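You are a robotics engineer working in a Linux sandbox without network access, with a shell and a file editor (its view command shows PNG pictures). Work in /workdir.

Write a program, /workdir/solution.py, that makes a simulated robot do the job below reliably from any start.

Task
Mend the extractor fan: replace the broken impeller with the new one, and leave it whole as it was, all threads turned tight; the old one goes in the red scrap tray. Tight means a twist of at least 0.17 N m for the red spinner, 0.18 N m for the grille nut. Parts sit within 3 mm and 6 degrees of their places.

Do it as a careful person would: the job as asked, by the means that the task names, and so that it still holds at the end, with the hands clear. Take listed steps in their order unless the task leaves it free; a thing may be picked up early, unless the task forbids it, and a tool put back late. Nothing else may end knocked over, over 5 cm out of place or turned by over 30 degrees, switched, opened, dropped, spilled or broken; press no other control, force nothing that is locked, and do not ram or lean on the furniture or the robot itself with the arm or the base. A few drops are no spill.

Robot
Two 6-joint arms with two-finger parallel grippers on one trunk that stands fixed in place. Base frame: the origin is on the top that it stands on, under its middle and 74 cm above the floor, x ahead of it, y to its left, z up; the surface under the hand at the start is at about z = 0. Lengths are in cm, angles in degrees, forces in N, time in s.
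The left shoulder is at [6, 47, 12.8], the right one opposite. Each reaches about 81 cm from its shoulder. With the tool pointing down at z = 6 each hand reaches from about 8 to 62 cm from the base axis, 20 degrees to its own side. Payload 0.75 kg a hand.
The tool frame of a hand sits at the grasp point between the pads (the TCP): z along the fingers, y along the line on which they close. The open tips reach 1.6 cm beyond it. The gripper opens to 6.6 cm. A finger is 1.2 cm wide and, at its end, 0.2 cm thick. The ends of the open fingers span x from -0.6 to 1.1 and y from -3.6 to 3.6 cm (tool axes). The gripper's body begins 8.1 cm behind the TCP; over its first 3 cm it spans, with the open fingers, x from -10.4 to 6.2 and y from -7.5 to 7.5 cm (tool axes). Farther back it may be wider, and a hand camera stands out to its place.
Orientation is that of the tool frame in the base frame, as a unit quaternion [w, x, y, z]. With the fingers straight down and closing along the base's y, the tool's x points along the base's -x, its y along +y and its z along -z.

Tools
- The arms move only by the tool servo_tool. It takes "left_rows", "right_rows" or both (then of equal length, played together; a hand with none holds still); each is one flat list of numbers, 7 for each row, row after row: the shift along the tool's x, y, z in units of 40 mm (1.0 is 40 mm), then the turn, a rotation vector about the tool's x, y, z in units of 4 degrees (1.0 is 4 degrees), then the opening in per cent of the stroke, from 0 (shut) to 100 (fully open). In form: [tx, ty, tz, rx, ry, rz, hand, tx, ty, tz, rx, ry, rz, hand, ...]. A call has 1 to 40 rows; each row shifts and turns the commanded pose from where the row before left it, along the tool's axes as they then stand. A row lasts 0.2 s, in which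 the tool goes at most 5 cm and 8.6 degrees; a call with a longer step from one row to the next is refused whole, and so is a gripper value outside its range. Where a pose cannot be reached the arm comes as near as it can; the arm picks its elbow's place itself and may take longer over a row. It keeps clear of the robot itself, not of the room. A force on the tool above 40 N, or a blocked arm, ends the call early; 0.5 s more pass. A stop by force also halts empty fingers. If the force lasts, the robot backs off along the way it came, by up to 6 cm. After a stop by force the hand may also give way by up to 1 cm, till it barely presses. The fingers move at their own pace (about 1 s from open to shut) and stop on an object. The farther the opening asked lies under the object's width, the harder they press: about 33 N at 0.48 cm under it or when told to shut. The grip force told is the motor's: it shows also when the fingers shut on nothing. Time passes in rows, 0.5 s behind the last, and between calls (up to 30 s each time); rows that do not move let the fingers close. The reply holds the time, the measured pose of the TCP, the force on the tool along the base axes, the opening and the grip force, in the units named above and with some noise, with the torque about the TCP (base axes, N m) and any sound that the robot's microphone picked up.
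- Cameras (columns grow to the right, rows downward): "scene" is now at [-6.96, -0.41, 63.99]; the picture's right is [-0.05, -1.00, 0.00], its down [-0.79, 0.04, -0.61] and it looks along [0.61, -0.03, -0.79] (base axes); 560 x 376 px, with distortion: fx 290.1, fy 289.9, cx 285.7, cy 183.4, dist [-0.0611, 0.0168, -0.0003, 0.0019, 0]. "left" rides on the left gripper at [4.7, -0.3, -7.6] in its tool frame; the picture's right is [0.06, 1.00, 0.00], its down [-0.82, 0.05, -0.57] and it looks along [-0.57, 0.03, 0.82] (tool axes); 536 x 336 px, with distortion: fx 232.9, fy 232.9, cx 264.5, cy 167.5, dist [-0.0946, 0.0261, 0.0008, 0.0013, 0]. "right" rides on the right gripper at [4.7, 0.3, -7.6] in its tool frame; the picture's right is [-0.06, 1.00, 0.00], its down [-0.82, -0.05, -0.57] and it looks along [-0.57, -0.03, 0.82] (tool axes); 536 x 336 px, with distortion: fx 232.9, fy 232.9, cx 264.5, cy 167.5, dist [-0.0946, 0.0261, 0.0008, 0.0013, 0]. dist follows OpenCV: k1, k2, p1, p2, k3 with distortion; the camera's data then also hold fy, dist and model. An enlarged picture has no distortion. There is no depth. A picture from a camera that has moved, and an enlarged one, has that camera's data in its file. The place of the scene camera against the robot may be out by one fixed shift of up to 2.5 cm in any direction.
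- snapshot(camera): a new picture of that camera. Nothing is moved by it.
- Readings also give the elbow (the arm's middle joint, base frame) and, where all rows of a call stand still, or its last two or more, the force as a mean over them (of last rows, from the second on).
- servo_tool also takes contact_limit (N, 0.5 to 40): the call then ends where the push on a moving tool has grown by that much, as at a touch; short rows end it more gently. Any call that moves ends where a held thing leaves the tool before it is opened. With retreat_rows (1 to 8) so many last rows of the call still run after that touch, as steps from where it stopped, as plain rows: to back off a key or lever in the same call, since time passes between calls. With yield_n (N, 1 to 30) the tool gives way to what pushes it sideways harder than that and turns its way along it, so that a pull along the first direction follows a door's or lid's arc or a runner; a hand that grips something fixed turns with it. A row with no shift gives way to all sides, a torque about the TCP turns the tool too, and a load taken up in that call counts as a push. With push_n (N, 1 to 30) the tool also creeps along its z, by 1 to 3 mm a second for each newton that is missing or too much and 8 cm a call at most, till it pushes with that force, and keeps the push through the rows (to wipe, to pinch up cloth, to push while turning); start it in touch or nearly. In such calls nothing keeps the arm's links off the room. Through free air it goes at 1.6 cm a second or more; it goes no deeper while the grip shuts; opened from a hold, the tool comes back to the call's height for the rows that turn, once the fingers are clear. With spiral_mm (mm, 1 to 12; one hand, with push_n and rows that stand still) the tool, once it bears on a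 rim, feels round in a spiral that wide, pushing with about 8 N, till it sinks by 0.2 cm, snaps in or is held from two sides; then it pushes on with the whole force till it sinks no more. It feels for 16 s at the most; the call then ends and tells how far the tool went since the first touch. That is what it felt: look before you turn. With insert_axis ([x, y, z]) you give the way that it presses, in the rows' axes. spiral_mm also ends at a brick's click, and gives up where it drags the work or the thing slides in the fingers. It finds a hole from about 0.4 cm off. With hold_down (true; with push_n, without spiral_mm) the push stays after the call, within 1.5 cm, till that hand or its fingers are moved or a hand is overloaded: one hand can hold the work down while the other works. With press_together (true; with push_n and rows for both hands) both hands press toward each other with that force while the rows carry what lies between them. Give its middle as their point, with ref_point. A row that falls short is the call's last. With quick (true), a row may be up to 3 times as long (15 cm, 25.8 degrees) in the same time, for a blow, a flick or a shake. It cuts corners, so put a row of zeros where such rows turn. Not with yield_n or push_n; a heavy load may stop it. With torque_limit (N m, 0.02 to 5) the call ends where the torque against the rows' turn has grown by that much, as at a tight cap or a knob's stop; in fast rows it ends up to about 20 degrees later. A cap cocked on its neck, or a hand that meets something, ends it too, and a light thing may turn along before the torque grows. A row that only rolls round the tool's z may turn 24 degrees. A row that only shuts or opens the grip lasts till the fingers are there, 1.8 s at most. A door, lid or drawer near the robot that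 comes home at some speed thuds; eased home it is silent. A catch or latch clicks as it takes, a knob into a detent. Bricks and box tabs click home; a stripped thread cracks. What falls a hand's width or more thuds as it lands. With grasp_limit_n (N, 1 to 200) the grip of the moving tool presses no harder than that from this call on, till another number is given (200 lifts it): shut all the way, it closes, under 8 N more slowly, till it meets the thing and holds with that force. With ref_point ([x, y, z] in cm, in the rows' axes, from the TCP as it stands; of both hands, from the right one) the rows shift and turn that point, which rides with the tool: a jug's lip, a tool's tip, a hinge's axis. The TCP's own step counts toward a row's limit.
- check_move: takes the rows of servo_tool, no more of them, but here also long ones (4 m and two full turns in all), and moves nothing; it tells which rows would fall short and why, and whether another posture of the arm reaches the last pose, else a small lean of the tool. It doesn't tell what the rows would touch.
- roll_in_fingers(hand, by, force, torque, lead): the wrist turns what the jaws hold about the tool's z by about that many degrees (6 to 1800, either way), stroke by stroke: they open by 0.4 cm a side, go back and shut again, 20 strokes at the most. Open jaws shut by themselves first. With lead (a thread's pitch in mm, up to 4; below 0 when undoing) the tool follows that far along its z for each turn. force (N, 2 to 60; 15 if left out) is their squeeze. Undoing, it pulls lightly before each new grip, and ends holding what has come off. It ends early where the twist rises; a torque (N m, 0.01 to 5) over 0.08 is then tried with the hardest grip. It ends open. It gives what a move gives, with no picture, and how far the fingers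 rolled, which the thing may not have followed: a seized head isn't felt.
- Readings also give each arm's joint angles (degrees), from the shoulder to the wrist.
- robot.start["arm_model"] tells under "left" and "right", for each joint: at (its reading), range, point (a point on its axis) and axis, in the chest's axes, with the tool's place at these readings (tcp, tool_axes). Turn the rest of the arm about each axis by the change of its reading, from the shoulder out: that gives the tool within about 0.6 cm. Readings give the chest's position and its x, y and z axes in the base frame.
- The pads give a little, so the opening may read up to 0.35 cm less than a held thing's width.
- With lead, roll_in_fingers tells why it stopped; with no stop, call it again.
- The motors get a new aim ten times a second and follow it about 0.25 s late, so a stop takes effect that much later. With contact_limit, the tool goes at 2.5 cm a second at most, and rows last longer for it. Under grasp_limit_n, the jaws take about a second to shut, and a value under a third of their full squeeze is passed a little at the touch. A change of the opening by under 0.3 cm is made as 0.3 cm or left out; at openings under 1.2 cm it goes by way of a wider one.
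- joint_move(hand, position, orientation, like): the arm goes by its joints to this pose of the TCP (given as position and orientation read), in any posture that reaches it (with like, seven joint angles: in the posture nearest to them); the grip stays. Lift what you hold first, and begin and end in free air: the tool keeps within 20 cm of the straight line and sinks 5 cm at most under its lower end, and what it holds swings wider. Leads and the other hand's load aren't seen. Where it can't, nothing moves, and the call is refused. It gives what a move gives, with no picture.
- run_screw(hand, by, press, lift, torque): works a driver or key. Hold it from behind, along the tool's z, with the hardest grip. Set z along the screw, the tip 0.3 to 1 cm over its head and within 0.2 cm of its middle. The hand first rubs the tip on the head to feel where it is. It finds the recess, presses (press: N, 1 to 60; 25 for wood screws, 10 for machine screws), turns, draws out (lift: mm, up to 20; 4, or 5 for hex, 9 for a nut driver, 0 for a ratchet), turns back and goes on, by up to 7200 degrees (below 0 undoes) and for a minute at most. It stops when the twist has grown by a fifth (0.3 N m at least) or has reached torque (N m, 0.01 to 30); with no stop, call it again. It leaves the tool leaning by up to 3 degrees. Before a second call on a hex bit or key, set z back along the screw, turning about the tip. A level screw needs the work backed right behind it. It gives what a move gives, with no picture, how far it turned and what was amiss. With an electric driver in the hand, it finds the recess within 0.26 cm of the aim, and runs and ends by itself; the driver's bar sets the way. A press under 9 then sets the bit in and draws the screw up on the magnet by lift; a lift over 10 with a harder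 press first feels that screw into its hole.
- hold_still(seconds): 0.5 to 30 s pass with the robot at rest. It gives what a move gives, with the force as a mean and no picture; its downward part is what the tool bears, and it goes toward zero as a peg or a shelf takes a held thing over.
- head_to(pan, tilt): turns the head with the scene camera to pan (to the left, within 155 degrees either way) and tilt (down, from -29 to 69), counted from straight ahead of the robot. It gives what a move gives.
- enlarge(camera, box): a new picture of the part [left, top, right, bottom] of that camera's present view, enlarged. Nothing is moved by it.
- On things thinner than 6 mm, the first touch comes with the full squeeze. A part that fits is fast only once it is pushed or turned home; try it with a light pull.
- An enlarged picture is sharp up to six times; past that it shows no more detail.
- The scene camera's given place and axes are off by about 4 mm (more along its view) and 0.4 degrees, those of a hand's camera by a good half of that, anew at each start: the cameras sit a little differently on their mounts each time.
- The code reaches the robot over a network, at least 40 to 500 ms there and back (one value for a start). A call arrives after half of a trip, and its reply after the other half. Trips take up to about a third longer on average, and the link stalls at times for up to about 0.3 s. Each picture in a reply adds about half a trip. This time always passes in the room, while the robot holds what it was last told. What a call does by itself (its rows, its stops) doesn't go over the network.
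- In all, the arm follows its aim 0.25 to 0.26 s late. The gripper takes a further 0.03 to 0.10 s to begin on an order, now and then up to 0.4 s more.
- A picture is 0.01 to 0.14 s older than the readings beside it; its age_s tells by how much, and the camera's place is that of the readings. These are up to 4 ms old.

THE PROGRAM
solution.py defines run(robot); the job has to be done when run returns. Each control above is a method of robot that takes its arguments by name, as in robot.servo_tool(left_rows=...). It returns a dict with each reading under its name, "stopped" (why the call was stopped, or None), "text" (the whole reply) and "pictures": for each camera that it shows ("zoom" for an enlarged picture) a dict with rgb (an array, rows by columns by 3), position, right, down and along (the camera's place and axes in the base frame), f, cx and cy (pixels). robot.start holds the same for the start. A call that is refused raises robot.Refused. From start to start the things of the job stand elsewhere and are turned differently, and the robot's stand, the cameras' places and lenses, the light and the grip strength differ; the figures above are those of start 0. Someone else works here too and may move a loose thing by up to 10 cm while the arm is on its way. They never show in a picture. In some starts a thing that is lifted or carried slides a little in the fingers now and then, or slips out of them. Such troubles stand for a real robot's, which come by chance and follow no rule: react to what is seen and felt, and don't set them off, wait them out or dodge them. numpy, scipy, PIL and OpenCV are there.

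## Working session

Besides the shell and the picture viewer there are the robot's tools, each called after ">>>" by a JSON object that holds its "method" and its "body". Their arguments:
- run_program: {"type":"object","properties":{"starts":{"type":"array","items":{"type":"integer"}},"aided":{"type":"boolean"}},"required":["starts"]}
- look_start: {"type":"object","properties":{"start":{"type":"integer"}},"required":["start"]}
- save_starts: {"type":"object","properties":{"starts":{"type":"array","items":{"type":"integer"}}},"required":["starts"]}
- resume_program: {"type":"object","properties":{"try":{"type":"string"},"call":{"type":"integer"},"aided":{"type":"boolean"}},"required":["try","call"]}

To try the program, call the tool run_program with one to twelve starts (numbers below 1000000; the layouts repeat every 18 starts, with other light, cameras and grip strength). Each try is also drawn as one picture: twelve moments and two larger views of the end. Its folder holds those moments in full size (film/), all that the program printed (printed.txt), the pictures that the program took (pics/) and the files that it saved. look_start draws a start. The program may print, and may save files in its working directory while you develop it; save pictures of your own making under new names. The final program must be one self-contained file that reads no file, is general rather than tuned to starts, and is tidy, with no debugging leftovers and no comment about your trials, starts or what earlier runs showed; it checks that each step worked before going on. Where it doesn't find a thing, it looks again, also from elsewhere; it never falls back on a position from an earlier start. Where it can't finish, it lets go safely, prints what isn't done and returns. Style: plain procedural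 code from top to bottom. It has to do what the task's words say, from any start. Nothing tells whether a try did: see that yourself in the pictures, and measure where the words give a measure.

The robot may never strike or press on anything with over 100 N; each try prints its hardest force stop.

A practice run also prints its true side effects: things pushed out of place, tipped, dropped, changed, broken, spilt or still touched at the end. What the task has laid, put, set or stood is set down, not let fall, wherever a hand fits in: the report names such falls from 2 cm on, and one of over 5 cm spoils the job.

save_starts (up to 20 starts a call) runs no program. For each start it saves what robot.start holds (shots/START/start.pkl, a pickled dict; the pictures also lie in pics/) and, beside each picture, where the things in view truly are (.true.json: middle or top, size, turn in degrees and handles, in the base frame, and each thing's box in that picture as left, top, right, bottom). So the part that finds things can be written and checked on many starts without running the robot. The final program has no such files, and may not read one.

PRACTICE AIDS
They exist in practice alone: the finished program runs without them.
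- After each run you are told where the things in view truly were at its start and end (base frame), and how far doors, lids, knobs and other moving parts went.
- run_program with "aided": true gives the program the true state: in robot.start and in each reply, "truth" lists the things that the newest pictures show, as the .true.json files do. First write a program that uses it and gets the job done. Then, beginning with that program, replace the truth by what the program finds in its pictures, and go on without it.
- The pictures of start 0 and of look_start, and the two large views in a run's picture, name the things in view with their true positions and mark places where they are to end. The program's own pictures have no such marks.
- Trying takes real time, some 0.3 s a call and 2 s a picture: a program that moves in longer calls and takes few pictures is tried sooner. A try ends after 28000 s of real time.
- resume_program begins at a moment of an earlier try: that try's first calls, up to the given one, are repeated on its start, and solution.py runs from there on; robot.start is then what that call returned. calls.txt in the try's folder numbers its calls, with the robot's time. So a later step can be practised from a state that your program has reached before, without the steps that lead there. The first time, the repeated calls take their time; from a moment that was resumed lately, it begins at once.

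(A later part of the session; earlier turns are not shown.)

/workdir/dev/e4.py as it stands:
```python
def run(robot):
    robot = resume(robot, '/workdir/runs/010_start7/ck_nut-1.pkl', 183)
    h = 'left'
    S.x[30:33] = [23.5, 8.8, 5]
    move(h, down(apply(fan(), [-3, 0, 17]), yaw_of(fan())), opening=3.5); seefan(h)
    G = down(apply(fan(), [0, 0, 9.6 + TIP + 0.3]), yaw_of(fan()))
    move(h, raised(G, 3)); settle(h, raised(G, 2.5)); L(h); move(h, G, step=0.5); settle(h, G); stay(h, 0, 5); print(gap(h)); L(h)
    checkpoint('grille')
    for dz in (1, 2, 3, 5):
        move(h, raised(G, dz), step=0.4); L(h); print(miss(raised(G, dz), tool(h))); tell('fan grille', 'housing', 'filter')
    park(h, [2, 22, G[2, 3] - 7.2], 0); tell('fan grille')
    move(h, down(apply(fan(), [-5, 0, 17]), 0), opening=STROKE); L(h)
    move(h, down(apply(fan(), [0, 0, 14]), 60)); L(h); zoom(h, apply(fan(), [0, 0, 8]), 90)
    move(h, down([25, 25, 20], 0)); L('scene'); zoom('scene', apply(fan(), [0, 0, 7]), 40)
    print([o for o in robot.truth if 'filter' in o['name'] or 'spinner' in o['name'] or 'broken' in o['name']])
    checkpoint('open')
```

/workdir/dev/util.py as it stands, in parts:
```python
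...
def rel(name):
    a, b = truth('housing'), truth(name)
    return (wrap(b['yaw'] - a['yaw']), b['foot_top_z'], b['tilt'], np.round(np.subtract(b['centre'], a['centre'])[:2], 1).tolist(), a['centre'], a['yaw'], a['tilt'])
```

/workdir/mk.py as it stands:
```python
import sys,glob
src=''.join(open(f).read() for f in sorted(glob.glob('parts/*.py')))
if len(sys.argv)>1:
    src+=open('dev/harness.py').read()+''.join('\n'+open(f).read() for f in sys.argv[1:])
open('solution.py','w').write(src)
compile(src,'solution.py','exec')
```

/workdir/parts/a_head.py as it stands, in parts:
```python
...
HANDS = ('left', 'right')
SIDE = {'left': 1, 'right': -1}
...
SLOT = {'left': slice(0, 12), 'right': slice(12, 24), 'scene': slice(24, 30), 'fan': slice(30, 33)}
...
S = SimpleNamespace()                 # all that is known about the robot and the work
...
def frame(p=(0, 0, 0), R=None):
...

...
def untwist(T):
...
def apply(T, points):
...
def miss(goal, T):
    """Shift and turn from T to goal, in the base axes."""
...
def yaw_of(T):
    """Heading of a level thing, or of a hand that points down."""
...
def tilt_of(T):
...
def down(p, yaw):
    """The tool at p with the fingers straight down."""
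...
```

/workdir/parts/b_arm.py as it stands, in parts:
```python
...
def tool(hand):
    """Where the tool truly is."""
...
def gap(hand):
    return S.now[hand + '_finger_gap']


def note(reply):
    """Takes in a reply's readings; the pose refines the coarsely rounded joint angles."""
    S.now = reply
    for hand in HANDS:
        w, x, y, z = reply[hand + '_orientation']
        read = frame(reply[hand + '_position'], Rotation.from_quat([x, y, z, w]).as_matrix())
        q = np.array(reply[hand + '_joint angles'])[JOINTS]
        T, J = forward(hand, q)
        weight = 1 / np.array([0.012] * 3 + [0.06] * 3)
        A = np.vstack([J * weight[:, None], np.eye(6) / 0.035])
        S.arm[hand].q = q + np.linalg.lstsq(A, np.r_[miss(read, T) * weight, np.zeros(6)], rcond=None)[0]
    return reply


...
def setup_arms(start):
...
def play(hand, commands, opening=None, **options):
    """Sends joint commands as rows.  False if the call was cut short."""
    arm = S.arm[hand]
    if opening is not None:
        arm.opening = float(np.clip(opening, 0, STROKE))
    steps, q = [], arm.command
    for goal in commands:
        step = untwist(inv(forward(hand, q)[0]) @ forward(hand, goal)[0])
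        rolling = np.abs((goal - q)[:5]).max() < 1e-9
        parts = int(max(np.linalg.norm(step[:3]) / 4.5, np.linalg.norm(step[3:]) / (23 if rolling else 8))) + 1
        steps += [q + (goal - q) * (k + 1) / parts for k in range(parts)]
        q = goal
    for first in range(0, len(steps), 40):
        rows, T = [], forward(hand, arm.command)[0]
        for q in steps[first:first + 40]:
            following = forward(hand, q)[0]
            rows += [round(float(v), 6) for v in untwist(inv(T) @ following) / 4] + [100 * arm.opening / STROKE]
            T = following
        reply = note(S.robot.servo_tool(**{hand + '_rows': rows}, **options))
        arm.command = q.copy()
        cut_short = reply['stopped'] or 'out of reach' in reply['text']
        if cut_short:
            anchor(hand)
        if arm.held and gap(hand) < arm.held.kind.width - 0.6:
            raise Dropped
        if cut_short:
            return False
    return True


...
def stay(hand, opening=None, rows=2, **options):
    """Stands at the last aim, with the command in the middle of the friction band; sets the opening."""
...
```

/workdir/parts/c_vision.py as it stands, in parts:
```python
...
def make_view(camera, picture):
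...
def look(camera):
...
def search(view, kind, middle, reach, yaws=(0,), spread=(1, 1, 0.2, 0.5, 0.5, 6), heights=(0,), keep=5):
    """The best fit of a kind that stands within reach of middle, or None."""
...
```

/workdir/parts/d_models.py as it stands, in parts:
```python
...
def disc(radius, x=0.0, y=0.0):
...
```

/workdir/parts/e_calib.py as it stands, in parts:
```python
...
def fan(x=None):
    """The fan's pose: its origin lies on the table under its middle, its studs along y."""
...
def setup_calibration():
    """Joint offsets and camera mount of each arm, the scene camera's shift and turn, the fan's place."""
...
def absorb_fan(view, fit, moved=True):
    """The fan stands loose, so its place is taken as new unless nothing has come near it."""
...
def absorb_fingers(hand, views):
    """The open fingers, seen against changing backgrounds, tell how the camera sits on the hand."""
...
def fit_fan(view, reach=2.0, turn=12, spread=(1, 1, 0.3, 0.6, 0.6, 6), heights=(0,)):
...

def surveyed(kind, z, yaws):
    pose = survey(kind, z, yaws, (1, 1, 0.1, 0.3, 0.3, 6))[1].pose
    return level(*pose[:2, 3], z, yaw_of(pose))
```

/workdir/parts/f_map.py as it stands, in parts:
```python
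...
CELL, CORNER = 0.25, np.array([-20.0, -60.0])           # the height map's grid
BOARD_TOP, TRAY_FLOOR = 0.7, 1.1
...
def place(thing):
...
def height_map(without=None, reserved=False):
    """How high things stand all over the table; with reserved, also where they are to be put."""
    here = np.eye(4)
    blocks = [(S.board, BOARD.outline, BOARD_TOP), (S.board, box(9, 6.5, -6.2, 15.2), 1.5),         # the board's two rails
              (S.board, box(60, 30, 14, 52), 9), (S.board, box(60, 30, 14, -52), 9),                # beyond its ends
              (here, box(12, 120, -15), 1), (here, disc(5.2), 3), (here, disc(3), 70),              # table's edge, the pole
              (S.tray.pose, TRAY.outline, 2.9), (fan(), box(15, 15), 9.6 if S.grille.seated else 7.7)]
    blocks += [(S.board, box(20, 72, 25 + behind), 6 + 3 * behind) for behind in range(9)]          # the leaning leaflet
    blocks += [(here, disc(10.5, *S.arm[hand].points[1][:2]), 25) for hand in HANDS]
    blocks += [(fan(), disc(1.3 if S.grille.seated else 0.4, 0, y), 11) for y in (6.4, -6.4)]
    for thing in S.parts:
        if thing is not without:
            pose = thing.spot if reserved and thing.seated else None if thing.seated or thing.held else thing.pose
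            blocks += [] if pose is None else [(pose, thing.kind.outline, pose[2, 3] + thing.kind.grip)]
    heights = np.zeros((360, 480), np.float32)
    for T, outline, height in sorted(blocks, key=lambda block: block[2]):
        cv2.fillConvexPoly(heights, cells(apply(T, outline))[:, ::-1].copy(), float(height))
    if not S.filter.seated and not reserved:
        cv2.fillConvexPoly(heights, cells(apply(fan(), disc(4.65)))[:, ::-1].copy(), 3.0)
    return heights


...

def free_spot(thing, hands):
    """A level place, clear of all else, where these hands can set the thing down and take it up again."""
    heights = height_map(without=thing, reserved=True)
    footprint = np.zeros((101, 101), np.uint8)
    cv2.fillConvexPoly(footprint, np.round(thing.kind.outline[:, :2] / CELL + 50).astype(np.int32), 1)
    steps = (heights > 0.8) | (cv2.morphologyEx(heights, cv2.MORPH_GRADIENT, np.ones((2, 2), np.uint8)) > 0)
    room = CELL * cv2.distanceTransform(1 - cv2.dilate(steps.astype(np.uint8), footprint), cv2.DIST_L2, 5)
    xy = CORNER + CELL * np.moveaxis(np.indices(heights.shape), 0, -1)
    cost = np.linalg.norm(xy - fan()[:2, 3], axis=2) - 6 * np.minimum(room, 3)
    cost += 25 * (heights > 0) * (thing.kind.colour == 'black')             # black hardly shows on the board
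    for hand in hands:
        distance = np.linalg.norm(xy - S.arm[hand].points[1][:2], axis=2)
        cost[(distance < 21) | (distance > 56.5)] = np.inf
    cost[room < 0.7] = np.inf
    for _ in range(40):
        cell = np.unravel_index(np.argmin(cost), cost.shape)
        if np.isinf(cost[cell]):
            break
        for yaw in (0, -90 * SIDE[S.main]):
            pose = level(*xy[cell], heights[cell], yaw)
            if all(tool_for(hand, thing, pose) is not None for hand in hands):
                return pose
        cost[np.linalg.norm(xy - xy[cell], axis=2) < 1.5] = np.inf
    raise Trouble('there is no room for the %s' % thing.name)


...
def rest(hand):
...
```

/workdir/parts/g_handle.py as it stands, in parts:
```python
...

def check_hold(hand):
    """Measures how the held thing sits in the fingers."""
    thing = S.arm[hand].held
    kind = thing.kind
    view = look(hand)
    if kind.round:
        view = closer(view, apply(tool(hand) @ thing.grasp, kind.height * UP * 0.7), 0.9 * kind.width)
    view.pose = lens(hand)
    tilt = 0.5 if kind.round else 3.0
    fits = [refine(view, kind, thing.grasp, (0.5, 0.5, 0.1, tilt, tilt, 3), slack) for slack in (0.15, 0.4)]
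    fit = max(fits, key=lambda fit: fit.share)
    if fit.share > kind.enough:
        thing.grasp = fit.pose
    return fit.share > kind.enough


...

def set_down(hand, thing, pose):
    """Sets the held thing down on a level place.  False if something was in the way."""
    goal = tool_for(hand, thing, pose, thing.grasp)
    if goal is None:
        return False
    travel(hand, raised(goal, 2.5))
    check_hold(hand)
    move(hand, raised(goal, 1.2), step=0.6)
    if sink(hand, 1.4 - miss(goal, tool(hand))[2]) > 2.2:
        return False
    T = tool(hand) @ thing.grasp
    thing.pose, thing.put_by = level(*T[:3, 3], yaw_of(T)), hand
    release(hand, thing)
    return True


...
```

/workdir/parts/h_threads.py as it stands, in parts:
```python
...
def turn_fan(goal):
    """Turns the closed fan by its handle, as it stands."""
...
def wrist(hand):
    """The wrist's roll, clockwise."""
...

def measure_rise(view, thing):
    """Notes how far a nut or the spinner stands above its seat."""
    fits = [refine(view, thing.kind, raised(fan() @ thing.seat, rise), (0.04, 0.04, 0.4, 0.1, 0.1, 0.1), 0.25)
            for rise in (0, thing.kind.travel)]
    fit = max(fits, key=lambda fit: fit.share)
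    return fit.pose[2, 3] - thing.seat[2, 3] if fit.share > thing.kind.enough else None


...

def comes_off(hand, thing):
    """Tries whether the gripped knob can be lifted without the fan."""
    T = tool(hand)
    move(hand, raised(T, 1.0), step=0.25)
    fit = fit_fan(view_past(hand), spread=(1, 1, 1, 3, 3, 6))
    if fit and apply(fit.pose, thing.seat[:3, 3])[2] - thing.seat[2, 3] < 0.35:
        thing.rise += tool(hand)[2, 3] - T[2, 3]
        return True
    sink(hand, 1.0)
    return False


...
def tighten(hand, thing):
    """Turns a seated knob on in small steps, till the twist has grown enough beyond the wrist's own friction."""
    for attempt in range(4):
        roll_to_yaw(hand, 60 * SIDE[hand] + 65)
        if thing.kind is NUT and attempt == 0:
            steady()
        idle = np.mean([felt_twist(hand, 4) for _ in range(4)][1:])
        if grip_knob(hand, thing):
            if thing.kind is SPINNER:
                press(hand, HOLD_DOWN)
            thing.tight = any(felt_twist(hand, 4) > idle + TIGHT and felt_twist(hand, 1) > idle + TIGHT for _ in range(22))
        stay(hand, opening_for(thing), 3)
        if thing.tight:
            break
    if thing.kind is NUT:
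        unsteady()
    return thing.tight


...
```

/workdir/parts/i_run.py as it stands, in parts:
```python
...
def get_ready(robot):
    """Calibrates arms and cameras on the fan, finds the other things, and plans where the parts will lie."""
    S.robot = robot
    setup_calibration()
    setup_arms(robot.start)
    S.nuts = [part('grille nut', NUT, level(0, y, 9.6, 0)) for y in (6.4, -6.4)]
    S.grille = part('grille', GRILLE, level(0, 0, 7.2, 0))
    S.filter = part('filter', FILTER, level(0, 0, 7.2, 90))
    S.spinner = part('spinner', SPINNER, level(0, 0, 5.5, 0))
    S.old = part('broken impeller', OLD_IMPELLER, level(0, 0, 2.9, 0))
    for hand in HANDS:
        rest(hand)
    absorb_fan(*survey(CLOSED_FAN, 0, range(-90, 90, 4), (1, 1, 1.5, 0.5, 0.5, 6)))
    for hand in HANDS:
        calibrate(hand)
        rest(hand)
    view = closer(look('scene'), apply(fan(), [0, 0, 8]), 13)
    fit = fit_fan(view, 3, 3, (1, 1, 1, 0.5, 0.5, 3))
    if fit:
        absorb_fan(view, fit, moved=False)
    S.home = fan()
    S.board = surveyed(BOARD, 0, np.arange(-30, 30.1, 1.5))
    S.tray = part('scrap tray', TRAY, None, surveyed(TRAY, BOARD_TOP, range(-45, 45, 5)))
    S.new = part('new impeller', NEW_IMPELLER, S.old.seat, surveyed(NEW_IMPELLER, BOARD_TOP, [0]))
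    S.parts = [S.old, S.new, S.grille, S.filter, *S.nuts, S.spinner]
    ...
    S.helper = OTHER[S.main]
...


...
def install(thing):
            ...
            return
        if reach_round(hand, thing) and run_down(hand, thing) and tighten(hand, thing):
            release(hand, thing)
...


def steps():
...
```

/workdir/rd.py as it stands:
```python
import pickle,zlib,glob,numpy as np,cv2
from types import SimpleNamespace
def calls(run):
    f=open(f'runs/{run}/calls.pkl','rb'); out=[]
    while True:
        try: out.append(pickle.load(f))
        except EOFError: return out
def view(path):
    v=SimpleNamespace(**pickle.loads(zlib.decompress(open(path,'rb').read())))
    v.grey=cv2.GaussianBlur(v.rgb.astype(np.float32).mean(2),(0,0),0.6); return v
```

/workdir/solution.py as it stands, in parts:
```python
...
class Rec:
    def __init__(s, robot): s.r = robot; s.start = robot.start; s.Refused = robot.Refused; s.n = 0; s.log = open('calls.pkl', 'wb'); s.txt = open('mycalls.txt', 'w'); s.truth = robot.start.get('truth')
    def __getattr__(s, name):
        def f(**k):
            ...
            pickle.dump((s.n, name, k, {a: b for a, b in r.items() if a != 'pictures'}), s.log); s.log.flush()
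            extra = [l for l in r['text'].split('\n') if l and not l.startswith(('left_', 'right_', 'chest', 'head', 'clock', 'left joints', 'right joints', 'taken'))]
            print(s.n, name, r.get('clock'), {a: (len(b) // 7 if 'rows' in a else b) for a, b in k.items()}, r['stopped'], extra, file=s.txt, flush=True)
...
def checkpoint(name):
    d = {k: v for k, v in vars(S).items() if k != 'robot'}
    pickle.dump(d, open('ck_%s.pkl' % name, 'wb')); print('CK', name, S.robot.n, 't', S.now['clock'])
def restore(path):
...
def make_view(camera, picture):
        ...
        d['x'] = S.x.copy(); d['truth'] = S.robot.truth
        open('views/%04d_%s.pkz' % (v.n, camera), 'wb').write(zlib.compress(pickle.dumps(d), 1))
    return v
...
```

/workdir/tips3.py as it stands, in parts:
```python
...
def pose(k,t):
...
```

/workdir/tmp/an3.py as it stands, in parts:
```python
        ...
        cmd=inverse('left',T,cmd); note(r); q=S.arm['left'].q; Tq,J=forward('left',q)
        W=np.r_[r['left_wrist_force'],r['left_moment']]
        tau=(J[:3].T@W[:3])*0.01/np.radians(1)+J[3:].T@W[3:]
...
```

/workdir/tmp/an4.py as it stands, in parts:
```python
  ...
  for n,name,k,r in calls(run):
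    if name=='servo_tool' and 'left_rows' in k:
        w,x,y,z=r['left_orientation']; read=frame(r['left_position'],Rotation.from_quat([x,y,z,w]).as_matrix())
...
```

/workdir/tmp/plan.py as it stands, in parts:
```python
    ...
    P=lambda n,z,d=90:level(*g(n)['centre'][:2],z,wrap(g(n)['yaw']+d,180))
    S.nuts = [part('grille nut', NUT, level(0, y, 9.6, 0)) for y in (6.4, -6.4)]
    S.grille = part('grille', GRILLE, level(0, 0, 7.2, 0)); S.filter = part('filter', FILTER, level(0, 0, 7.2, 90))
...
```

View /workdir/tmp/a.png

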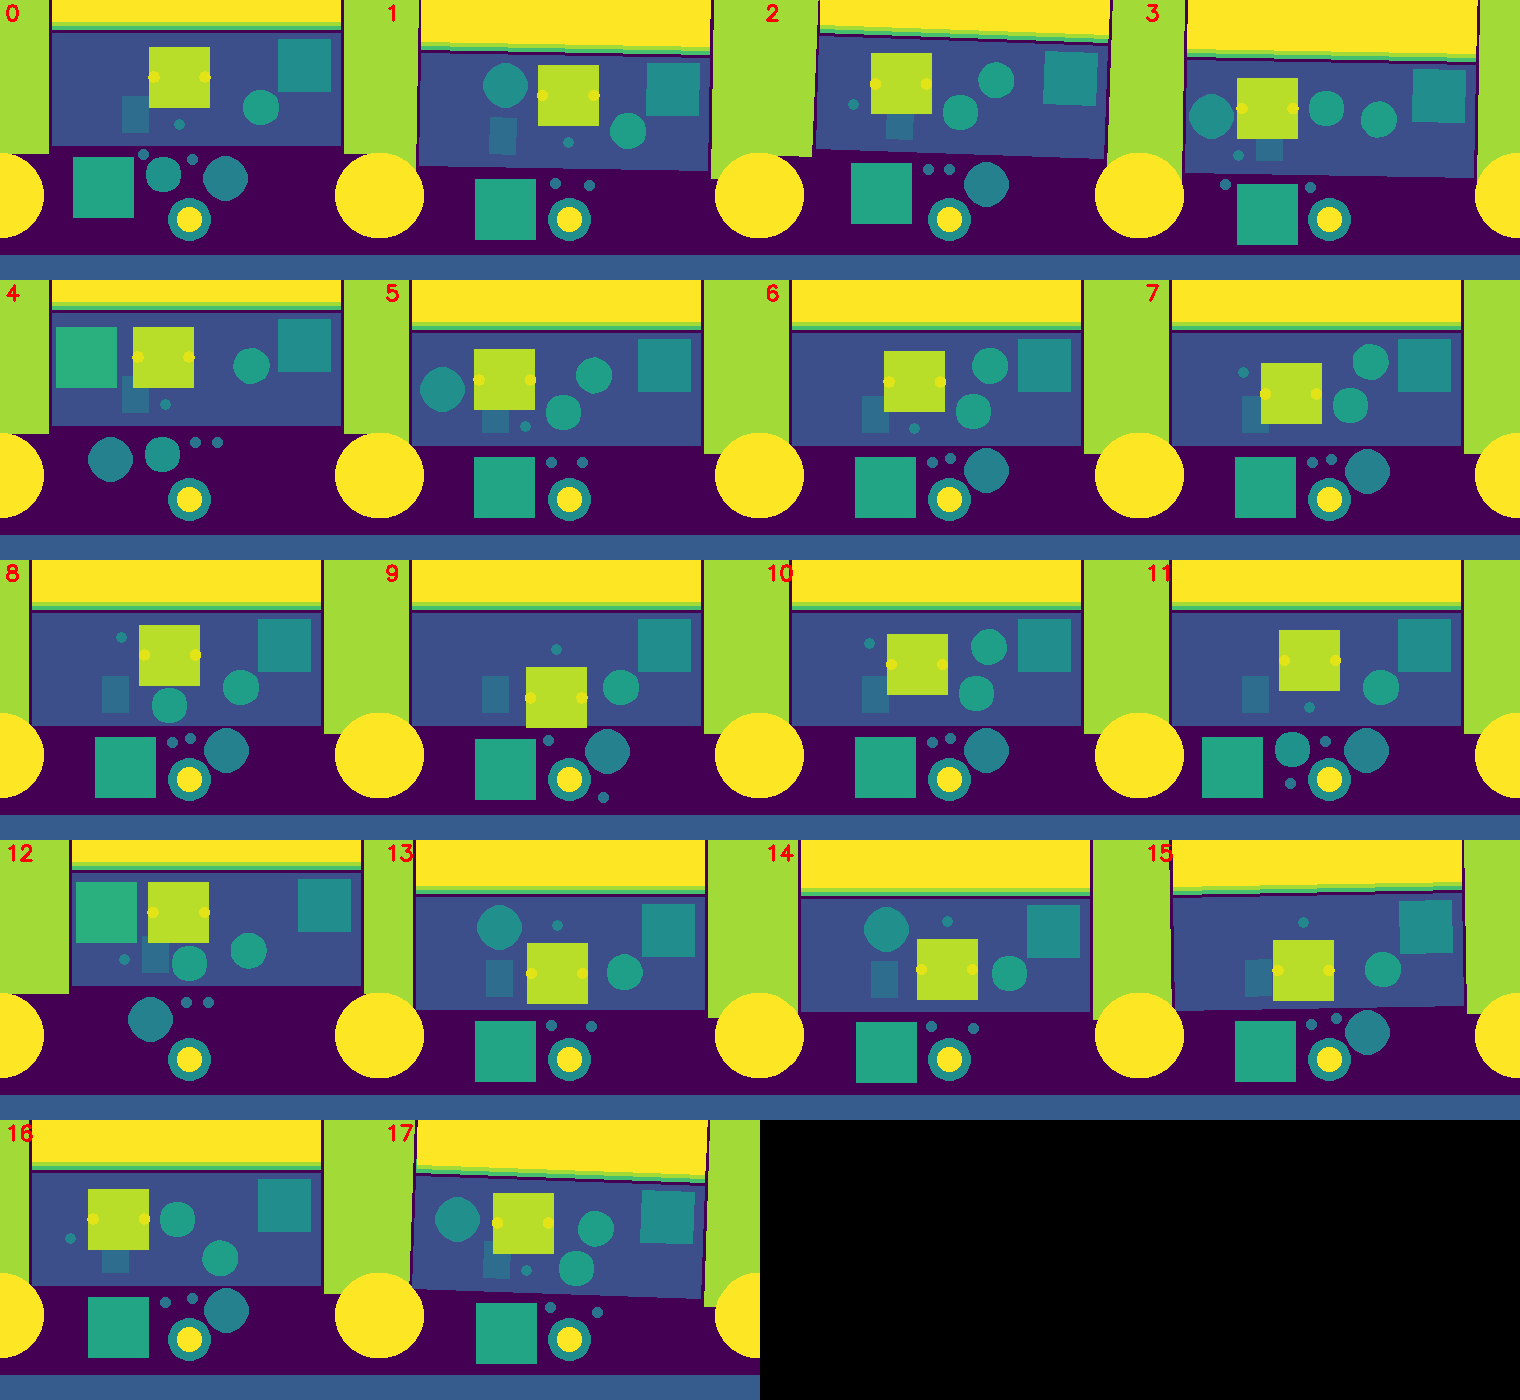

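```bash
cd /workdir && python3 - <<'E'
p='parts/f_map.py'; s=open(p).read()
s=s.replace('''        cost[(distance < 21) | (distance > 56.5)] = np.inf
    cost[room < 0.7] = np.inf''','''        cost[(distance < 17) | (distance > 56.5) | ((xy[..., 0] < 13) & (xy[..., 1] * SIDE[hand] < 0))] = np.inf
    cost[(room < 0.7) | (np.linalg.norm(xy, axis=2) < 15)] = np.inf''')
s=s.replace("(fan(), box(15, 15), 9.6 if S.grille.seated else 7.7)]","(housing, box(15, 15), 9.6 if S.grille.seated else 7.7)]")
s=s.replace("(fan(), disc(1.3 if","(housing, disc(1.3 if")
s=s.replace("    here = np.eye(4)\n","    here, housing = np.eye(4), frame(fan()[:3, 3]) if reserved else fan()\n")
open(p,'w').write(s)
E
python3 tmp/plan.py; cat > tmp/cal.py <<'E'
import sys,time; sys.path.insert(0,'/workdir')
from lib import *
for s in (5,14,1):
    start,log=pickle.load(open(f'runs/004_start{s}/log.pkl','rb'))
    setup_calibration(); setup_arms(start); S.grille=S.filter=SimpleNamespace(seated=True)
    v=make_view('scene',start['pictures']['scene']); t=time.time()
    eye, sight = v.pose[:3, 3], v.pose[:3, 2]
    f=search(v,CLOSED_FAN,eye-sight*eye[2]/sight[2],42,range(-90,90,4),(1,1,1.5,.5,.5,6),keep=8); absorb_fan(v,f); print(s,f.share,S.x[30:],round(time.time()-t,1))
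    for hand in HANDS:
        views=[]; out=[]
        for h,kind,reply,snap in log:
            if h!=hand or kind!='view': continue
            note(reply); view=make_view(h,snap['pictures'][h]); t=time.time()
            fit = fit_fan(view, 3 if views else 7, 9, (3, 3, 3, 6, 6, 6), (0, -1.5, 1.5))
            if fit and fit.share>.8:
                out.append('%.2f/%.2f'%(fit.share,np.linalg.norm((apply(fit.pose,[0,0,9.6])-apply(fan(),[0,0,9.6]))))); absorb_fan(view,fit,False); views.append(view)
            else: out.append('X%s'%(fit and round(fit.share,2)))
        absorb_fingers(hand,views[:6]); print(hand,*out,round(time.time()-t,1),'\n  ',S.x[SLOT[hand]])
E
python3 tmp/cal.py
```

```text
0 [False, [False, True], True, True] [[13.0, 8.0, 0.0], None, [36.0, 26.0, 1.0], [10.0, 20.0, 0.0], [14.0, -5.0, 0.0], [15.0, 0.0, 0.0], [24.0, 2.0, 1.0]] 0.5
1 [True, [False, True], True, True] [None, None, [2.0, 16.0, 0.0], [34.0, 16.0, 1.0], [9.0, 28.0, 0.0], [19.0, 0.0, 1.0], [19.0, -5.0, 1.0]] 0.4
2 [False, [False, True], True, True] [[27.0, -3.0, 1.0], None, [6.0, 17.0, 0.0], [30.0, 26.0, 1.0], [13.0, 29.0, 0.0], [14.0, 6.0, 0.0], [40.0, 24.0, 1.0]] 0.4
3 [False, [False, True], True, True] [[28.0, 1.0, 1.0], None, [1.0, 16.0, 0.0], [-2.0, 30.0, 0.0], [8.0, 27.0, 0.0], [32.0, 28.0, 1.0], [23.0, 28.0, 1.0]] 0.4
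4 [False, [False, True], True, True] [[24.0, -6.0, 1.0], None, [8.0, 16.0, 0.0], [38.0, 23.0, 1.0], [14.0, 4.0, 0.0], [14.0, -5.0, 0.0], [24.0, 6.0, 1.0]] 0.4
5 [False, [False, True], True, True] [[22.0, 2.0, 1.0], None, [3.0, 16.0, 0.0], [28.0, 32.0, 1.0], [9.0, 28.0, 0.0], [4.0, 28.0, 0.0], [18.0, 11.0, 1.0]] 0.4
6 [False, [False, True], True, True] [[22.0, -6.0, 1.0], None, [3.0, 16.0, 0.0], [33.0, 26.0, 1.0], [9.0, 28.0, 0.0], [4.0, 28.0, 0.0], [18.0, 9.0, 1.0]] 0.4
7 [False, [False, True], True, True] [[24.0, -5.0, 1.0], None, [3.0, 16.0, 0.0], [33.0, 26.0, 1.0], [9.0, 28.0, 0.0], [4.0, 28.0, 0.0], [32.0, -2.0, 1.0]] 0.4
8 [False, [False, True], True, True] [[18.0, 5.0, 1.0], None, [3.0, 16.0, 0.0], [34.0, 20.0, 1.0], [9.0, 28.0, 0.0], [4.0, 28.0, 0.0], [19.0, -4.0, 1.0]] 0.5
9 [True, [False, True], True, True] [None, None, [2.0, 16.0, 0.0], [34.0, 16.0, 1.0], [9.0, 28.0, 0.0], [4.0, 28.0, 0.0], [32.0, 3.0, 1.0]] 0.4
10 [False, [False, True], True, True] [[22.0, -7.0, 1.0], None, [3.0, 16.0, 0.0], [33.0, 26.0, 1.0], [9.0, 28.0, 0.0], [4.0, 28.0, 0.0], [18.0, 8.0, 1.0]] 0.4
11 [False, [False, True], True, True, 'there is no room for the broken impeller'] [None, None, [3.0, 16.0, 0.0], [34.0, 20.0, 1.0], [9.0, 28.0, 0.0], [4.0, 28.0, 0.0], [18.0, 5.0, 1.0]] 0.4
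12 [False, [False, True], True, True] [[24.0, 0.0, 1.0], None, [37.0, 21.0, 1.0], [10.0, 11.0, 0.0], [14.0, -5.0, 0.0], [15.0, 3.0, 0.0], [25.0, 16.0, 1.0]] 0.4
13 [True, [False, True], True, True] [None, None, [2.0, 16.0, 0.0], [33.0, 18.0, 1.0], [8.0, 28.0, 0.0], [3.0, 28.0, 0.0], [34.0, 3.0, 1.0]] 0.3
14 [True, [False, True], True, True] [None, None, [2.0, 16.0, 0.0], [32.0, 16.0, 1.0], [8.0, 28.0, 0.0], [2.0, 28.0, 0.0], [34.0, 0.0, 1.0]] 0.4
15 [True, [False, True], True, True] [None, None, [2.0, 16.0, 0.0], [32.0, 26.0, 1.0], [8.0, 28.0, 0.0], [3.0, 28.0, 0.0], [34.0, 6.0, 1.0]] 0.4
16 [False, [True, True], True, True] [[30.0, 3.0, 1.0], None, [3.0, 18.0, 0.0], [28.0, 32.0, 1.0], [9.0, 30.0, 0.0], [2.0, 30.0, 0.0], [18.0, 11.0, 1.0]] 0.4
17 [False, [False, True], True, True] [[18.0, -2.0, 1.0], None, [2.0, 16.0, 0.0], [30.0, 28.0, 1.0], [8.0, 28.0, 0.0], [2.0, 28.0, 0.0], [17.0, 11.0, 1.0]] 0.5
5 0.9707602339181286 [28.8  15.63  5.77] 1.8
left 1.00/1.62 1.00/0.17 1.00/0.06 1.00/0.08 1.00/0.05 1.00/0.10 1.00/0.06 1.00/0.07 1.00/0.10 1.00/0.12 1.00/0.06 0.97/0.03 1.00/0.05 0.98/0.04 0.98/0.08 0.97/0.06 0.99/0.02 0.99/0.04 1.00/0.04 1.00/0.04 1.00/0.03 1.00/0.05 1.00/0.04 0.91/0.04 0.5 
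   [-0.59  0.1   0.21  1.99  2.51 -0.23  0.14  0.04  0.04  0.08 -0.36 -0.  ]Traceback (most recent call last):
  File "/workdir/tmp/cal.py", line 18, in <module>
    absorb_fingers(hand,views[:6]); print(hand,*out,round(time.time()-t,1),'\n  ',S.x[SLOT[hand]])
    ~~~~~~~~~~~~~~^^^^^^^^^^^^^^^^
  File "<string>", line 726, in absorb_fingers
IndexError: list index out of range
```

View /workdir/tmp/a.png

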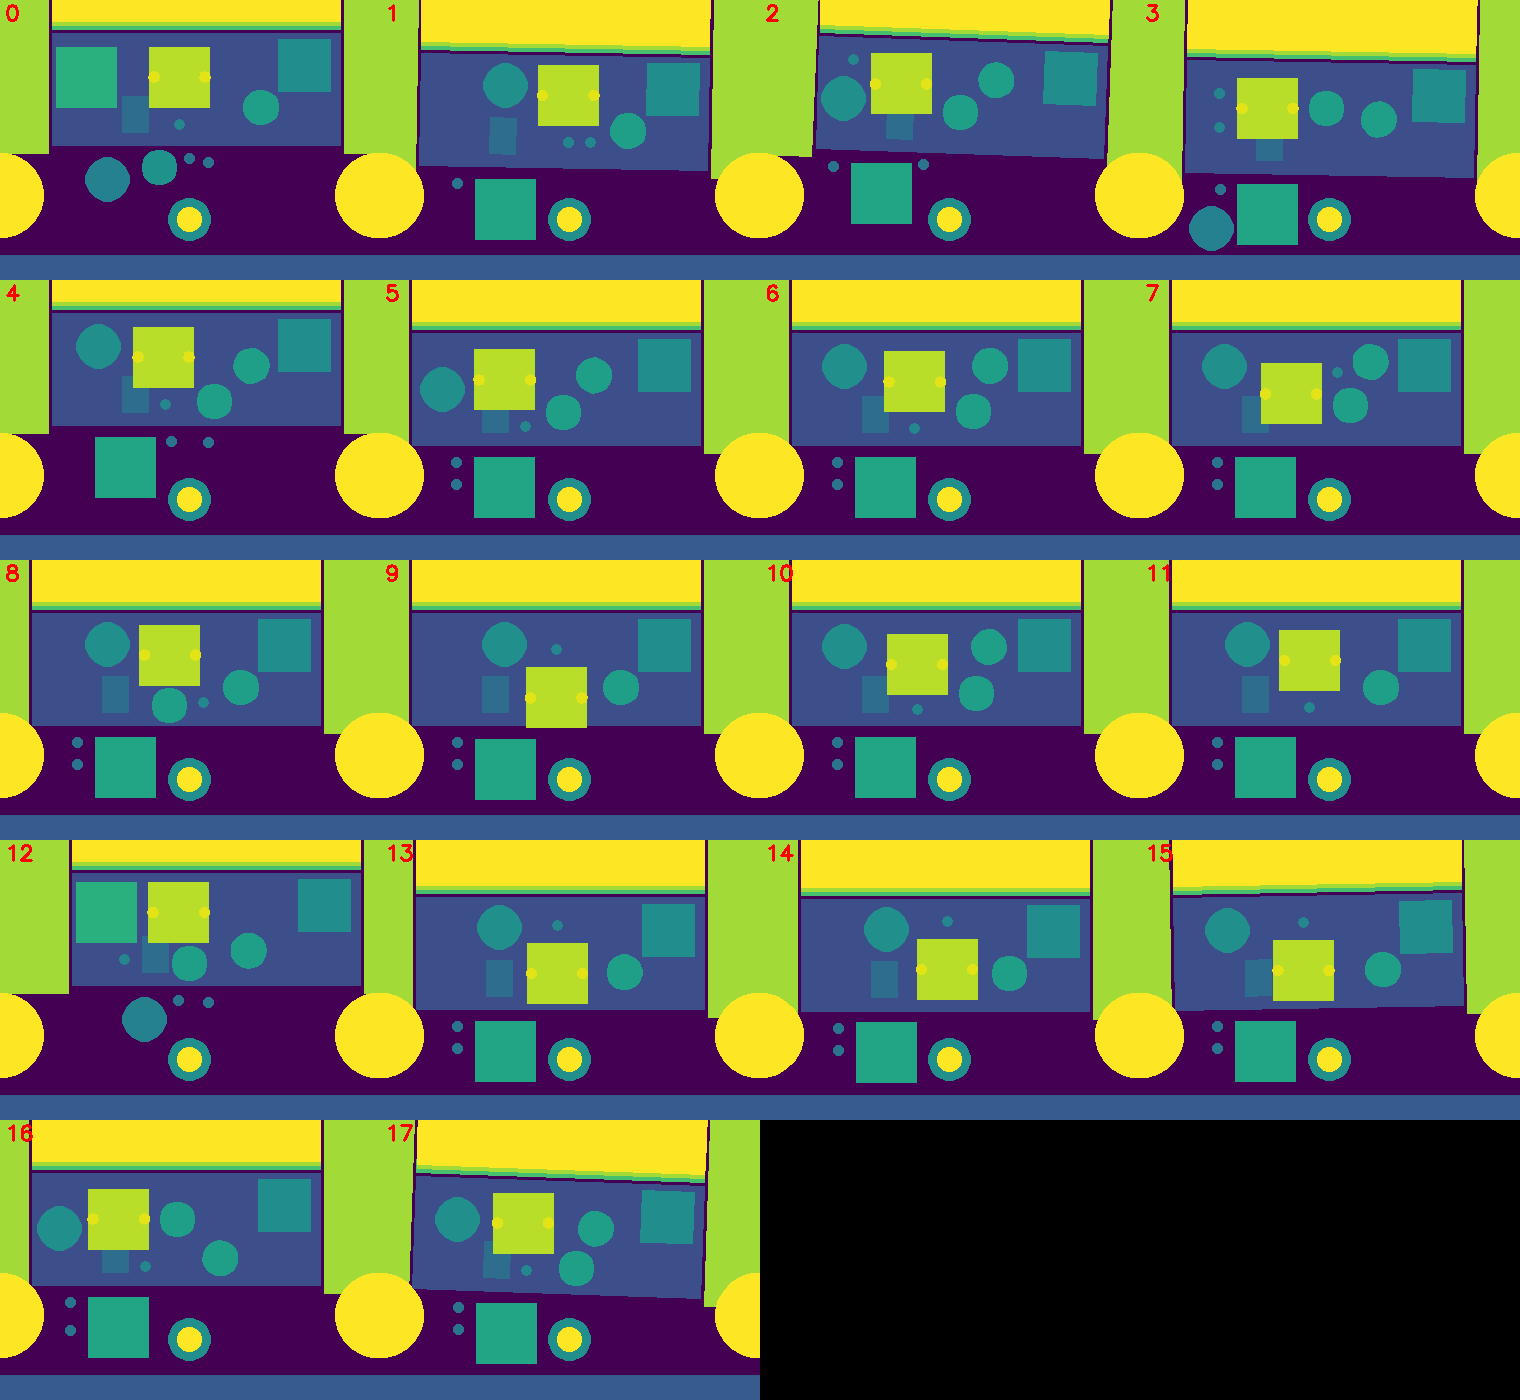

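```bash
cd /workdir && python3 - <<'E'
p='parts/f_map.py'; s=open(p).read()
a=s.index("    footprint = np.zeros((101, 101)"); b=s.index("    xy = CORNER + CELL")
s=s[:a]+'''    whole, core = [cv2.fillConvexPoly(np.zeros((81, 81), np.uint8), np.int32(outline[:, :2] / CELL + 40.5), 1)
                   for outline in (thing.kind.outline, thing.kind.outline * min(1, 0.3 + 1.5 / thing.kind.radius))]
    top = cv2.dilate(heights, whole)
    even = np.uint8((top == cv2.erode(heights, core)) & (top < BOARD_TOP + 0.1))
    room = CELL * cv2.distanceTransform(even, cv2.DIST_L2, 5)
'''+s[b:]
s=s.replace("cost[(room < 0.7) | (np.linalg.norm(xy, axis=2) < 15)]","cost[(room < 0.9) | (np.linalg.norm(xy, axis=2) < 15)]")
open(p,'w').write(s)
E
sed -i 's/absorb_fingers(hand,views\[:6\]); print/views and absorb_fingers(hand,views[:6]); print/' tmp/cal.py
python3 tmp/plan.py | cut -c1-200; python3 tmp/cal.py
cat > parts/z_main.py <<'E'


def let_go():
    """Puts down what a hand still holds, and takes both hands away."""
    for hand in HANDS:
        try:
            thing = S.arm[hand].held
            if thing is None:
                stay(hand, gap(hand) + 1.4, 4)
            else:
                set_down(hand, thing, free_spot(thing, [hand]))
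            rest(hand)
        except (Trouble, S.robot.Refused) as trouble:
            print('The %s hand could not get clear: %s' % (hand, trouble))


def run(robot):
    left = None
    try:
        get_ready(robot)
        left = steps()
        while left:
            step, thing = left[0]
            step(thing)
            del left[0]
        turn_fan(S.home)
        for hand in HANDS:
            rest(hand)
    except (Trouble, robot.Refused) as trouble:
        let_go()
        undone = ['%s the %s' % (step.__name__, thing.name) for step, thing in left or []]
        print('Stopped: %s.  Not done: %s.' % (trouble, ', '.join(undone + ['turn the fan back']) if left is not None else 'the whole job'))
E
cat > dev/harness.py <<'E'


# ================= dev harness
import pickle, os, zlib, time as _time, traceback, sys as _sys
np.set_printoptions(suppress=True, linewidth=250, precision=2)
LOG = open('log.txt', 'w')
def log(*a): print(getattr(S.robot, 'n', 0), *a, file=LOG, flush=True)
class Rec:
    def __init__(s, robot): s.r = robot; s.start = robot.start; s.Refused = robot.Refused; s.n = 0; s.log = open('calls.pkl', 'wb'); s.txt = open('mycalls.txt', 'w'); s.truth = robot.start.get('truth')
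    def __getattr__(s, name):
        def f(**k):
            r = getattr(s.r, name)(**k); s.n += 1
            if r.get('truth'): s.truth = r['truth']
            pickle.dump((s.n, name, k, {a: b for a, b in r.items() if a != 'pictures'}), s.log); s.log.flush()
            extra = [l for l in r['text'].split('\n') if l and not l.startswith(('left_', 'right_', 'chest', 'head', 'clock', 'left joints', 'right joints', 'taken'))]
            h = 'left' if 'left_rows' in k else 'right'
            print(s.n, name, r.get('clock'), {a: (len(b) // 7 if 'rows' in a else b) for a, b in k.items()}, r.get(h + '_position', ''), r.get(h + '_wrist_force', ''), r.get(h + '_moment', ''), r.get(h + '_finger_gap', ''), r['stopped'] or '', extra or '', _sys._getframe(2).f_code.co_name, file=s.txt, flush=True)
            if name == 'servo_tool' and (r['stopped'] or extra): log('  !!', r['stopped'], extra)
            return r
        return f
def checkpoint(name):
    d = {k: v for k, v in vars(S).items() if k != 'robot'}
    pickle.dump(d, open('ck_%s.pkl' % name, 'wb')); print('CK', name, S.robot.n, 't', S.now['clock'], 'real', round(_time.time() - T0)); log('CK', name, S.now['clock'])
def restore(path):
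    d = pickle.load(open(path, 'rb')); vars(S).update(d)
    for t in S.parts + [S.tray]:
        t.kind = {'grille nut': NUT, 'grille': GRILLE, 'filter': FILTER, 'spinner': SPINNER, 'broken impeller': OLD_IMPELLER, 'new impeller': NEW_IMPELLER, 'scrap tray': TRAY}[t.name]
T0 = _time.time()
_mv = make_view
def make_view(camera, picture):
    v = _mv(camera, picture)
    v.n = S.robot.n
    os.makedirs('views', exist_ok=True)
    d = {k: a for k, a in vars(v).items() if k not in ('images',)}
    d['x'] = S.x.copy(); d['truth'] = S.robot.truth
    if camera != 'scene':
        d['mount'] = S.arm[camera].mount; d['grasp'] = S.arm[camera].held and S.arm[camera].held.grasp
    open('views/%04d_%s.pkz' % (v.n, camera), 'wb').write(zlib.compress(pickle.dumps(d), 1))
    return v
TN = {'grille nut': 'grille nut', 'grille': 'fan grille', 'filter': 'dust filter', 'spinner': 'spinner', 'broken impeller': 'broken imp', 'new impeller': 'new imp', 'scrap tray': 'scrap'}
def truth(name, near=None):
    c = [o for o in S.robot.truth or [] if TN.get(name, name) in o['name'] and 'centre' in o]
    if near is not None: c.sort(key=lambda o: np.linalg.norm(np.array(o['centre'][:2]) - near[:2]))
    return c[0] if c else None
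def tt(name, near=None):
    o = truth(name, near)
    return 'T[%s %s z%s y%s t%s]' % (name[:4], o['centre'][:2], o['foot_top_z'][0], o['yaw'], o['tilt']) if o else ''
def r2(a): return np.round(a, 2).tolist()
def P6(T): return r2(np.r_[T[:3, 3], yaw_of(T), tilt_of(T)])
def watch(name, after):
    f = globals()[name]
    def g(*a, **k):
        r = f(*a, **k)
        try: log(name, after(r, *a, **k))
        except Exception as e: log(name, 'LOGFAIL', repr(e))
        return r
    g.__name__ = name; globals()[name] = g
watch('fit_fan', lambda r, v, *a, **k: (v.camera, v.n, r and (r2([r.share, r.seen]), r2(miss(r.pose, fan())), r2(P6(r.pose)[:2] + P6(r.pose)[3:4])), tt('housing')))
watch('absorb_fingers', lambda r, h, v: r2(S.x[SLOT[h]]))
watch('surveyed', lambda r, *a: P6(r))
watch('spy', lambda r, v, t, reach, *a: (v.n, t.name, reach, r, P6(t.pose), tt(t.name, t.pose[:3, 3])))
watch('check_hold', lambda r, h: (r, r2(untwist(down((0, 0, 0), 0) @ S.arm[h].held.grasp)), gap(h), tt(S.arm[h].held.name, tool(h)[:3, 3]), P6(tool(h) @ S.arm[h].held.grasp)))
watch('settle', lambda r, h, g, *a: (r, r2(miss(g, tool(h)))))
watch('sink', lambda r, h, d: (r2([d, r]), P6(tool(h)), S.now[h + '_wrist_force']))
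watch('shut', lambda r, h, t: (r, gap(h)))
watch('press', lambda r, h, f: (r, P6(tool(h)), S.now[h + '_wrist_force']))
watch('measure_rise', lambda r, v, t: (r and r2(r), r2(t.rise), tt(t.name, place(t)[:3, 3])))
watch('felt_twist', lambda r, h, by: (r, r2(wrist(h)), r2(S.arm[h].command[5] - S.arm[h].q[5])))
watch('free_spot', lambda r, t, h: (t.name, P6(r)))
for _n in ('comes_off', 'reach_round', 'take', 'mount', 'set_down', 'run_down', 'tighten', 'unscrew'):
    watch(_n, lambda r, h, t, *a: (h, t.name, r, tt(t.name, tool(h)[:3, 3])))
def dev_run(robot, ck=None, n=0, stop=99):
    robot = Rec(robot)
    try:
        if ck:
            S.robot = robot; robot.n = n; restore(ck); note(robot.start)
        else:
            get_ready(robot); S.todo = [(s.__name__, t) for s, t in steps()]; S.k = 0; checkpoint('00')
        while S.k < min(stop, len(S.todo)):
            name, thing = S.todo[S.k]; log('=====', S.k, name, thing.name)
            globals()[name](thing); S.k += 1; checkpoint('%02d' % S.k)
        if S.k == len(S.todo):
            turn_fan(S.home)
            for hand in HANDS: rest(hand)
            look('scene'); print('FINISHED', S.now['clock'], 'real', round(_time.time() - T0))
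    except Exception:
        log(traceback.format_exc()); print(traceback.format_exc()[-700:]); look('scene'); look('left'); look('right')
E
cat > dev/go.py <<'E'
def run(robot): dev_run(robot, stop=1)
E
python3 mk.py dev/go.py
```

```text
0 [False, [False, True], True, True] [[22.0, 2.0, 1.0], None, [8.0, 16.0, 0.0], [39.0, 19.0, 1.0], [14.0, -5.0, 0.0], [14.0, 4.0, 0.0], [24.0, -6.0, 1.0]] 0.5
1 [True, [False, True], True, True] [None, None, [2.0, 16.0, 0.0], [34.0, 16.0, 1.0], [9.0, 28.0, 0.0], [19.0, 0.0, 1.0], [19.0, 6.0, 1.0]] 0.4
2 [False, [False, True], True, True] [[27.0, -3.0, 1.0], None, [6.0, 17.0, 0.0], [23.0, 26.0, 1.0], [13.0, 28.0, 0.0], [14.0, 6.0, 0.0], [39.0, 24.0, 1.0]] 0.5
3 [False, [False, True], True, True] [[28.0, 1.0, 1.0], None, [1.0, 23.0, 0.0], [16.0, 2.0, 1.0], [8.0, 13.0, 0.0], [33.0, 27.0, 1.0], [23.0, 27.0, 1.0]] 0.4
4 [False, [False, True], True, True] [[24.0, -6.0, 1.0], None, [36.0, 26.0, 1.0], [10.0, 11.0, 0.0], [15.0, 3.0, 0.0], [14.0, -5.0, 0.0], [24.0, 6.0, 1.0]] 0.5
5 [False, [False, True], True, True] [[22.0, 2.0, 1.0], None, [3.0, 16.0, 0.0], [28.0, 32.0, 1.0], [9.0, 28.0, 0.0], [4.0, 28.0, 0.0], [18.0, 11.0, 1.0]] 0.5
6 [False, [False, True], True, True] [[22.0, -6.0, 1.0], None, [3.0, 16.0, 0.0], [34.0, 25.0, 1.0], [9.0, 28.0, 0.0], [4.0, 28.0, 0.0], [18.0, 9.0, 1.0]] 0.5
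7 [False, [False, True], True, True] [[24.0, -5.0, 1.0], None, [3.0, 16.0, 0.0], [-2.0, 31.0, 0.0], [9.0, 28.0, 0.0], [5.0, 26.0, 0.0], [32.0, 21.0, 1.0]] 0.4
8 [False, [False, True], True, True] [[18.0, 5.0, 1.0], None, [3.0, 16.0, 0.0], [34.0, 21.0, 1.0], [9.0, 28.0, 0.0], [4.0, 28.0, 0.0], [19.0, -4.0, 1.0]] 0.5
9 [True, [False, True], True, True] [None, None, [2.0, 16.0, 0.0], [-2.0, 31.0, 0.0], [9.0, 28.0, 0.0], [5.0, 26.0, 0.0], [32.0, 3.0, 1.0]] 0.4
10 [False, [False, True], True, True] [[22.0, -7.0, 1.0], None, [3.0, 16.0, 0.0], [34.0, 24.0, 1.0], [9.0, 28.0, 0.0], [4.0, 28.0, 0.0], [17.0, 8.0, 1.0]] 0.5
11 [False, [False, True], True, True] [[17.0, 5.0, 1.0], None, [3.0, 16.0, 0.0], [34.0, 21.0, 1.0], [9.0, 28.0, 0.0], [4.0, 28.0, 0.0], [18.0, -4.0, 1.0]] 0.4
12 [False, [False, True], True, True] [[23.0, -1.0, 1.0], None, [37.0, 21.0, 1.0], [10.0, 11.0, 0.0], [14.0, -5.0, 0.0], [15.0, 3.0, 0.0], [25.0, 16.0, 1.0]] 0.5
13 [True, [False, True], True, True] [None, None, [2.0, 16.0, 0.0], [-2.0, 31.0, 0.0], [8.0, 28.0, 0.0], [33.0, 3.0, 1.0], [33.0, 8.0, 1.0]] 0.3
14 [True, [False, True], True, True] [None, None, [2.0, 16.0, 0.0], [-2.0, 31.0, 0.0], [8.0, 28.0, 0.0], [34.0, 0.0, 1.0], [34.0, 6.0, 1.0]] 0.4
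15 [True, [False, True], True, True] [None, None, [2.0, 16.0, 0.0], [-2.0, 31.0, 0.0], [8.0, 28.0, 0.0], [5.0, 26.0, 0.0], [34.0, 6.0, 1.0]] 0.4
16 [False, [True, True], True, True] [[30.0, 3.0, 1.0], None, [3.0, 18.0, 0.0], [32.0, 33.0, 1.0], [9.0, 30.0, 0.0], [4.0, 30.0, 0.0], [18.0, 11.0, 1.0]] 0.4
17 [False, [False, True], True, True] [[17.0, -2.0, 1.0], None, [29.0, 30.0, 1.0], [3.0, 15.0, 0.0], [8.0, 23.0, 0.0], [8.0, 29.0, 0.0], [17.0, 11.0, 1.0]] 0.6
5 0.9707602339181286 [28.8  15.63  5.77] 2.1
left 1.00/1.62 1.00/0.17 1.00/0.06 1.00/0.08 1.00/0.05 1.00/0.10 1.00/0.06 1.00/0.07 1.00/0.10 1.00/0.12 1.00/0.06 0.97/0.03 1.00/0.05 0.98/0.04 0.98/0.08 0.97/0.06 0.99/0.02 0.99/0.04 1.00/0.04 1.00/0.04 1.00/0.03 1.00/0.05 1.00/0.04 0.91/0.04 0.6 
   [-0.59  0.1   0.21  1.99  2.51 -0.23  0.14  0.04  0.04  0.08 -0.36 -0.  ]
right 0.6 
   [0. 0. 0. 0. 0. 0. 0. 0. 0. 0. 0. 0.]
14 1.0 [23.29  0.62 16.89] 1.7
left 1.00/2.09 1.00/0.21 1.00/0.16 1.00/0.06 1.00/0.03 1.00/0.07 1.00/0.06 0.99/0.10 1.00/0.06 1.00/0.03 1.00/0.02 1.00/0.02 0.98/0.06 0.99/0.02 1.00/0.04 1.00/0.01 1.00/0.03 0.99/0.03 1.00/0.03 0.99/0.05 1.00/0.01 1.00/0.02 1.00/0.04 1.00/0.02 0.6 
   [ 0.49  0.43 -0.31 -3.01  1.4  -2.24 -0.25  0.26  0.51 -0.09 -0.03  0.02]
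right 1.00/0.72 1.00/0.11 1.00/0.13 0.99/0.03 1.00/0.05 0.99/0.06 1.00/0.07 1.00/0.05 1.00/0.03 1.00/0.06 1.00/0.06 1.00/0.10 1.00/0.04 1.00/0.10 0.99/0.09 1.00/0.07 0.99/0.09 0.99/0.03 0.99/0.03 1.00/0.04 1.00/0.03 1.00/0.02 0.99/0.02 1.00/0.01 0.7 
   [ 0.75  0.01 -0.36 -1.13 -0.1  -4.05  0.01 -0.02  0.33  0.03 -0.09 -0.03]
1 1.0 [30.04  0.71 15.38] 1.1
left 0.98/0.89 1.00/0.31 1.00/0.17 1.00/0.05 0.97/0.11 1.00/0.07 1.00/0.03 0.99/0.05 0.99/0.06 0.99/0.02 1.00/0.02 0.99/0.05 0.97/0.03 1.00/0.05 0.99/0.02 0.92/0.03 0.94/0.06 0.93/0.01 0.99/0.06 0.96/0.02 0.95/0.10 0.97/0.09 0.98/0.04 0.97/0.02 0.6 
   [ 1.15  0.21  0.35 -4.44 -0.73 -1.09  0.33  0.27 -0.55 -0.11  0.09  0.02]
right 0.98/0.42 0.98/0.40 0.99/0.07 0.90/0.10 1.00/0.05 0.99/0.13 0.99/0.09 1.00/0.06 1.00/0.04 0.98/0.04 0.98/0.05 0.97/0.03 1.00/0.04 0.96/0.07 0.97/0.04 1.00/0.07 1.00/0.05 0.98/0.04 0.97/0.03 0.91/0.03 0.97/0.06 1.00/0.07 0.97/0.04 0.92/0.06 0.6 
   [ 0.07 -0.04 -0.12  0.15  0.18 -0.37  0.11  0.07  0.02  0.09 -0.03 -0.03]
```

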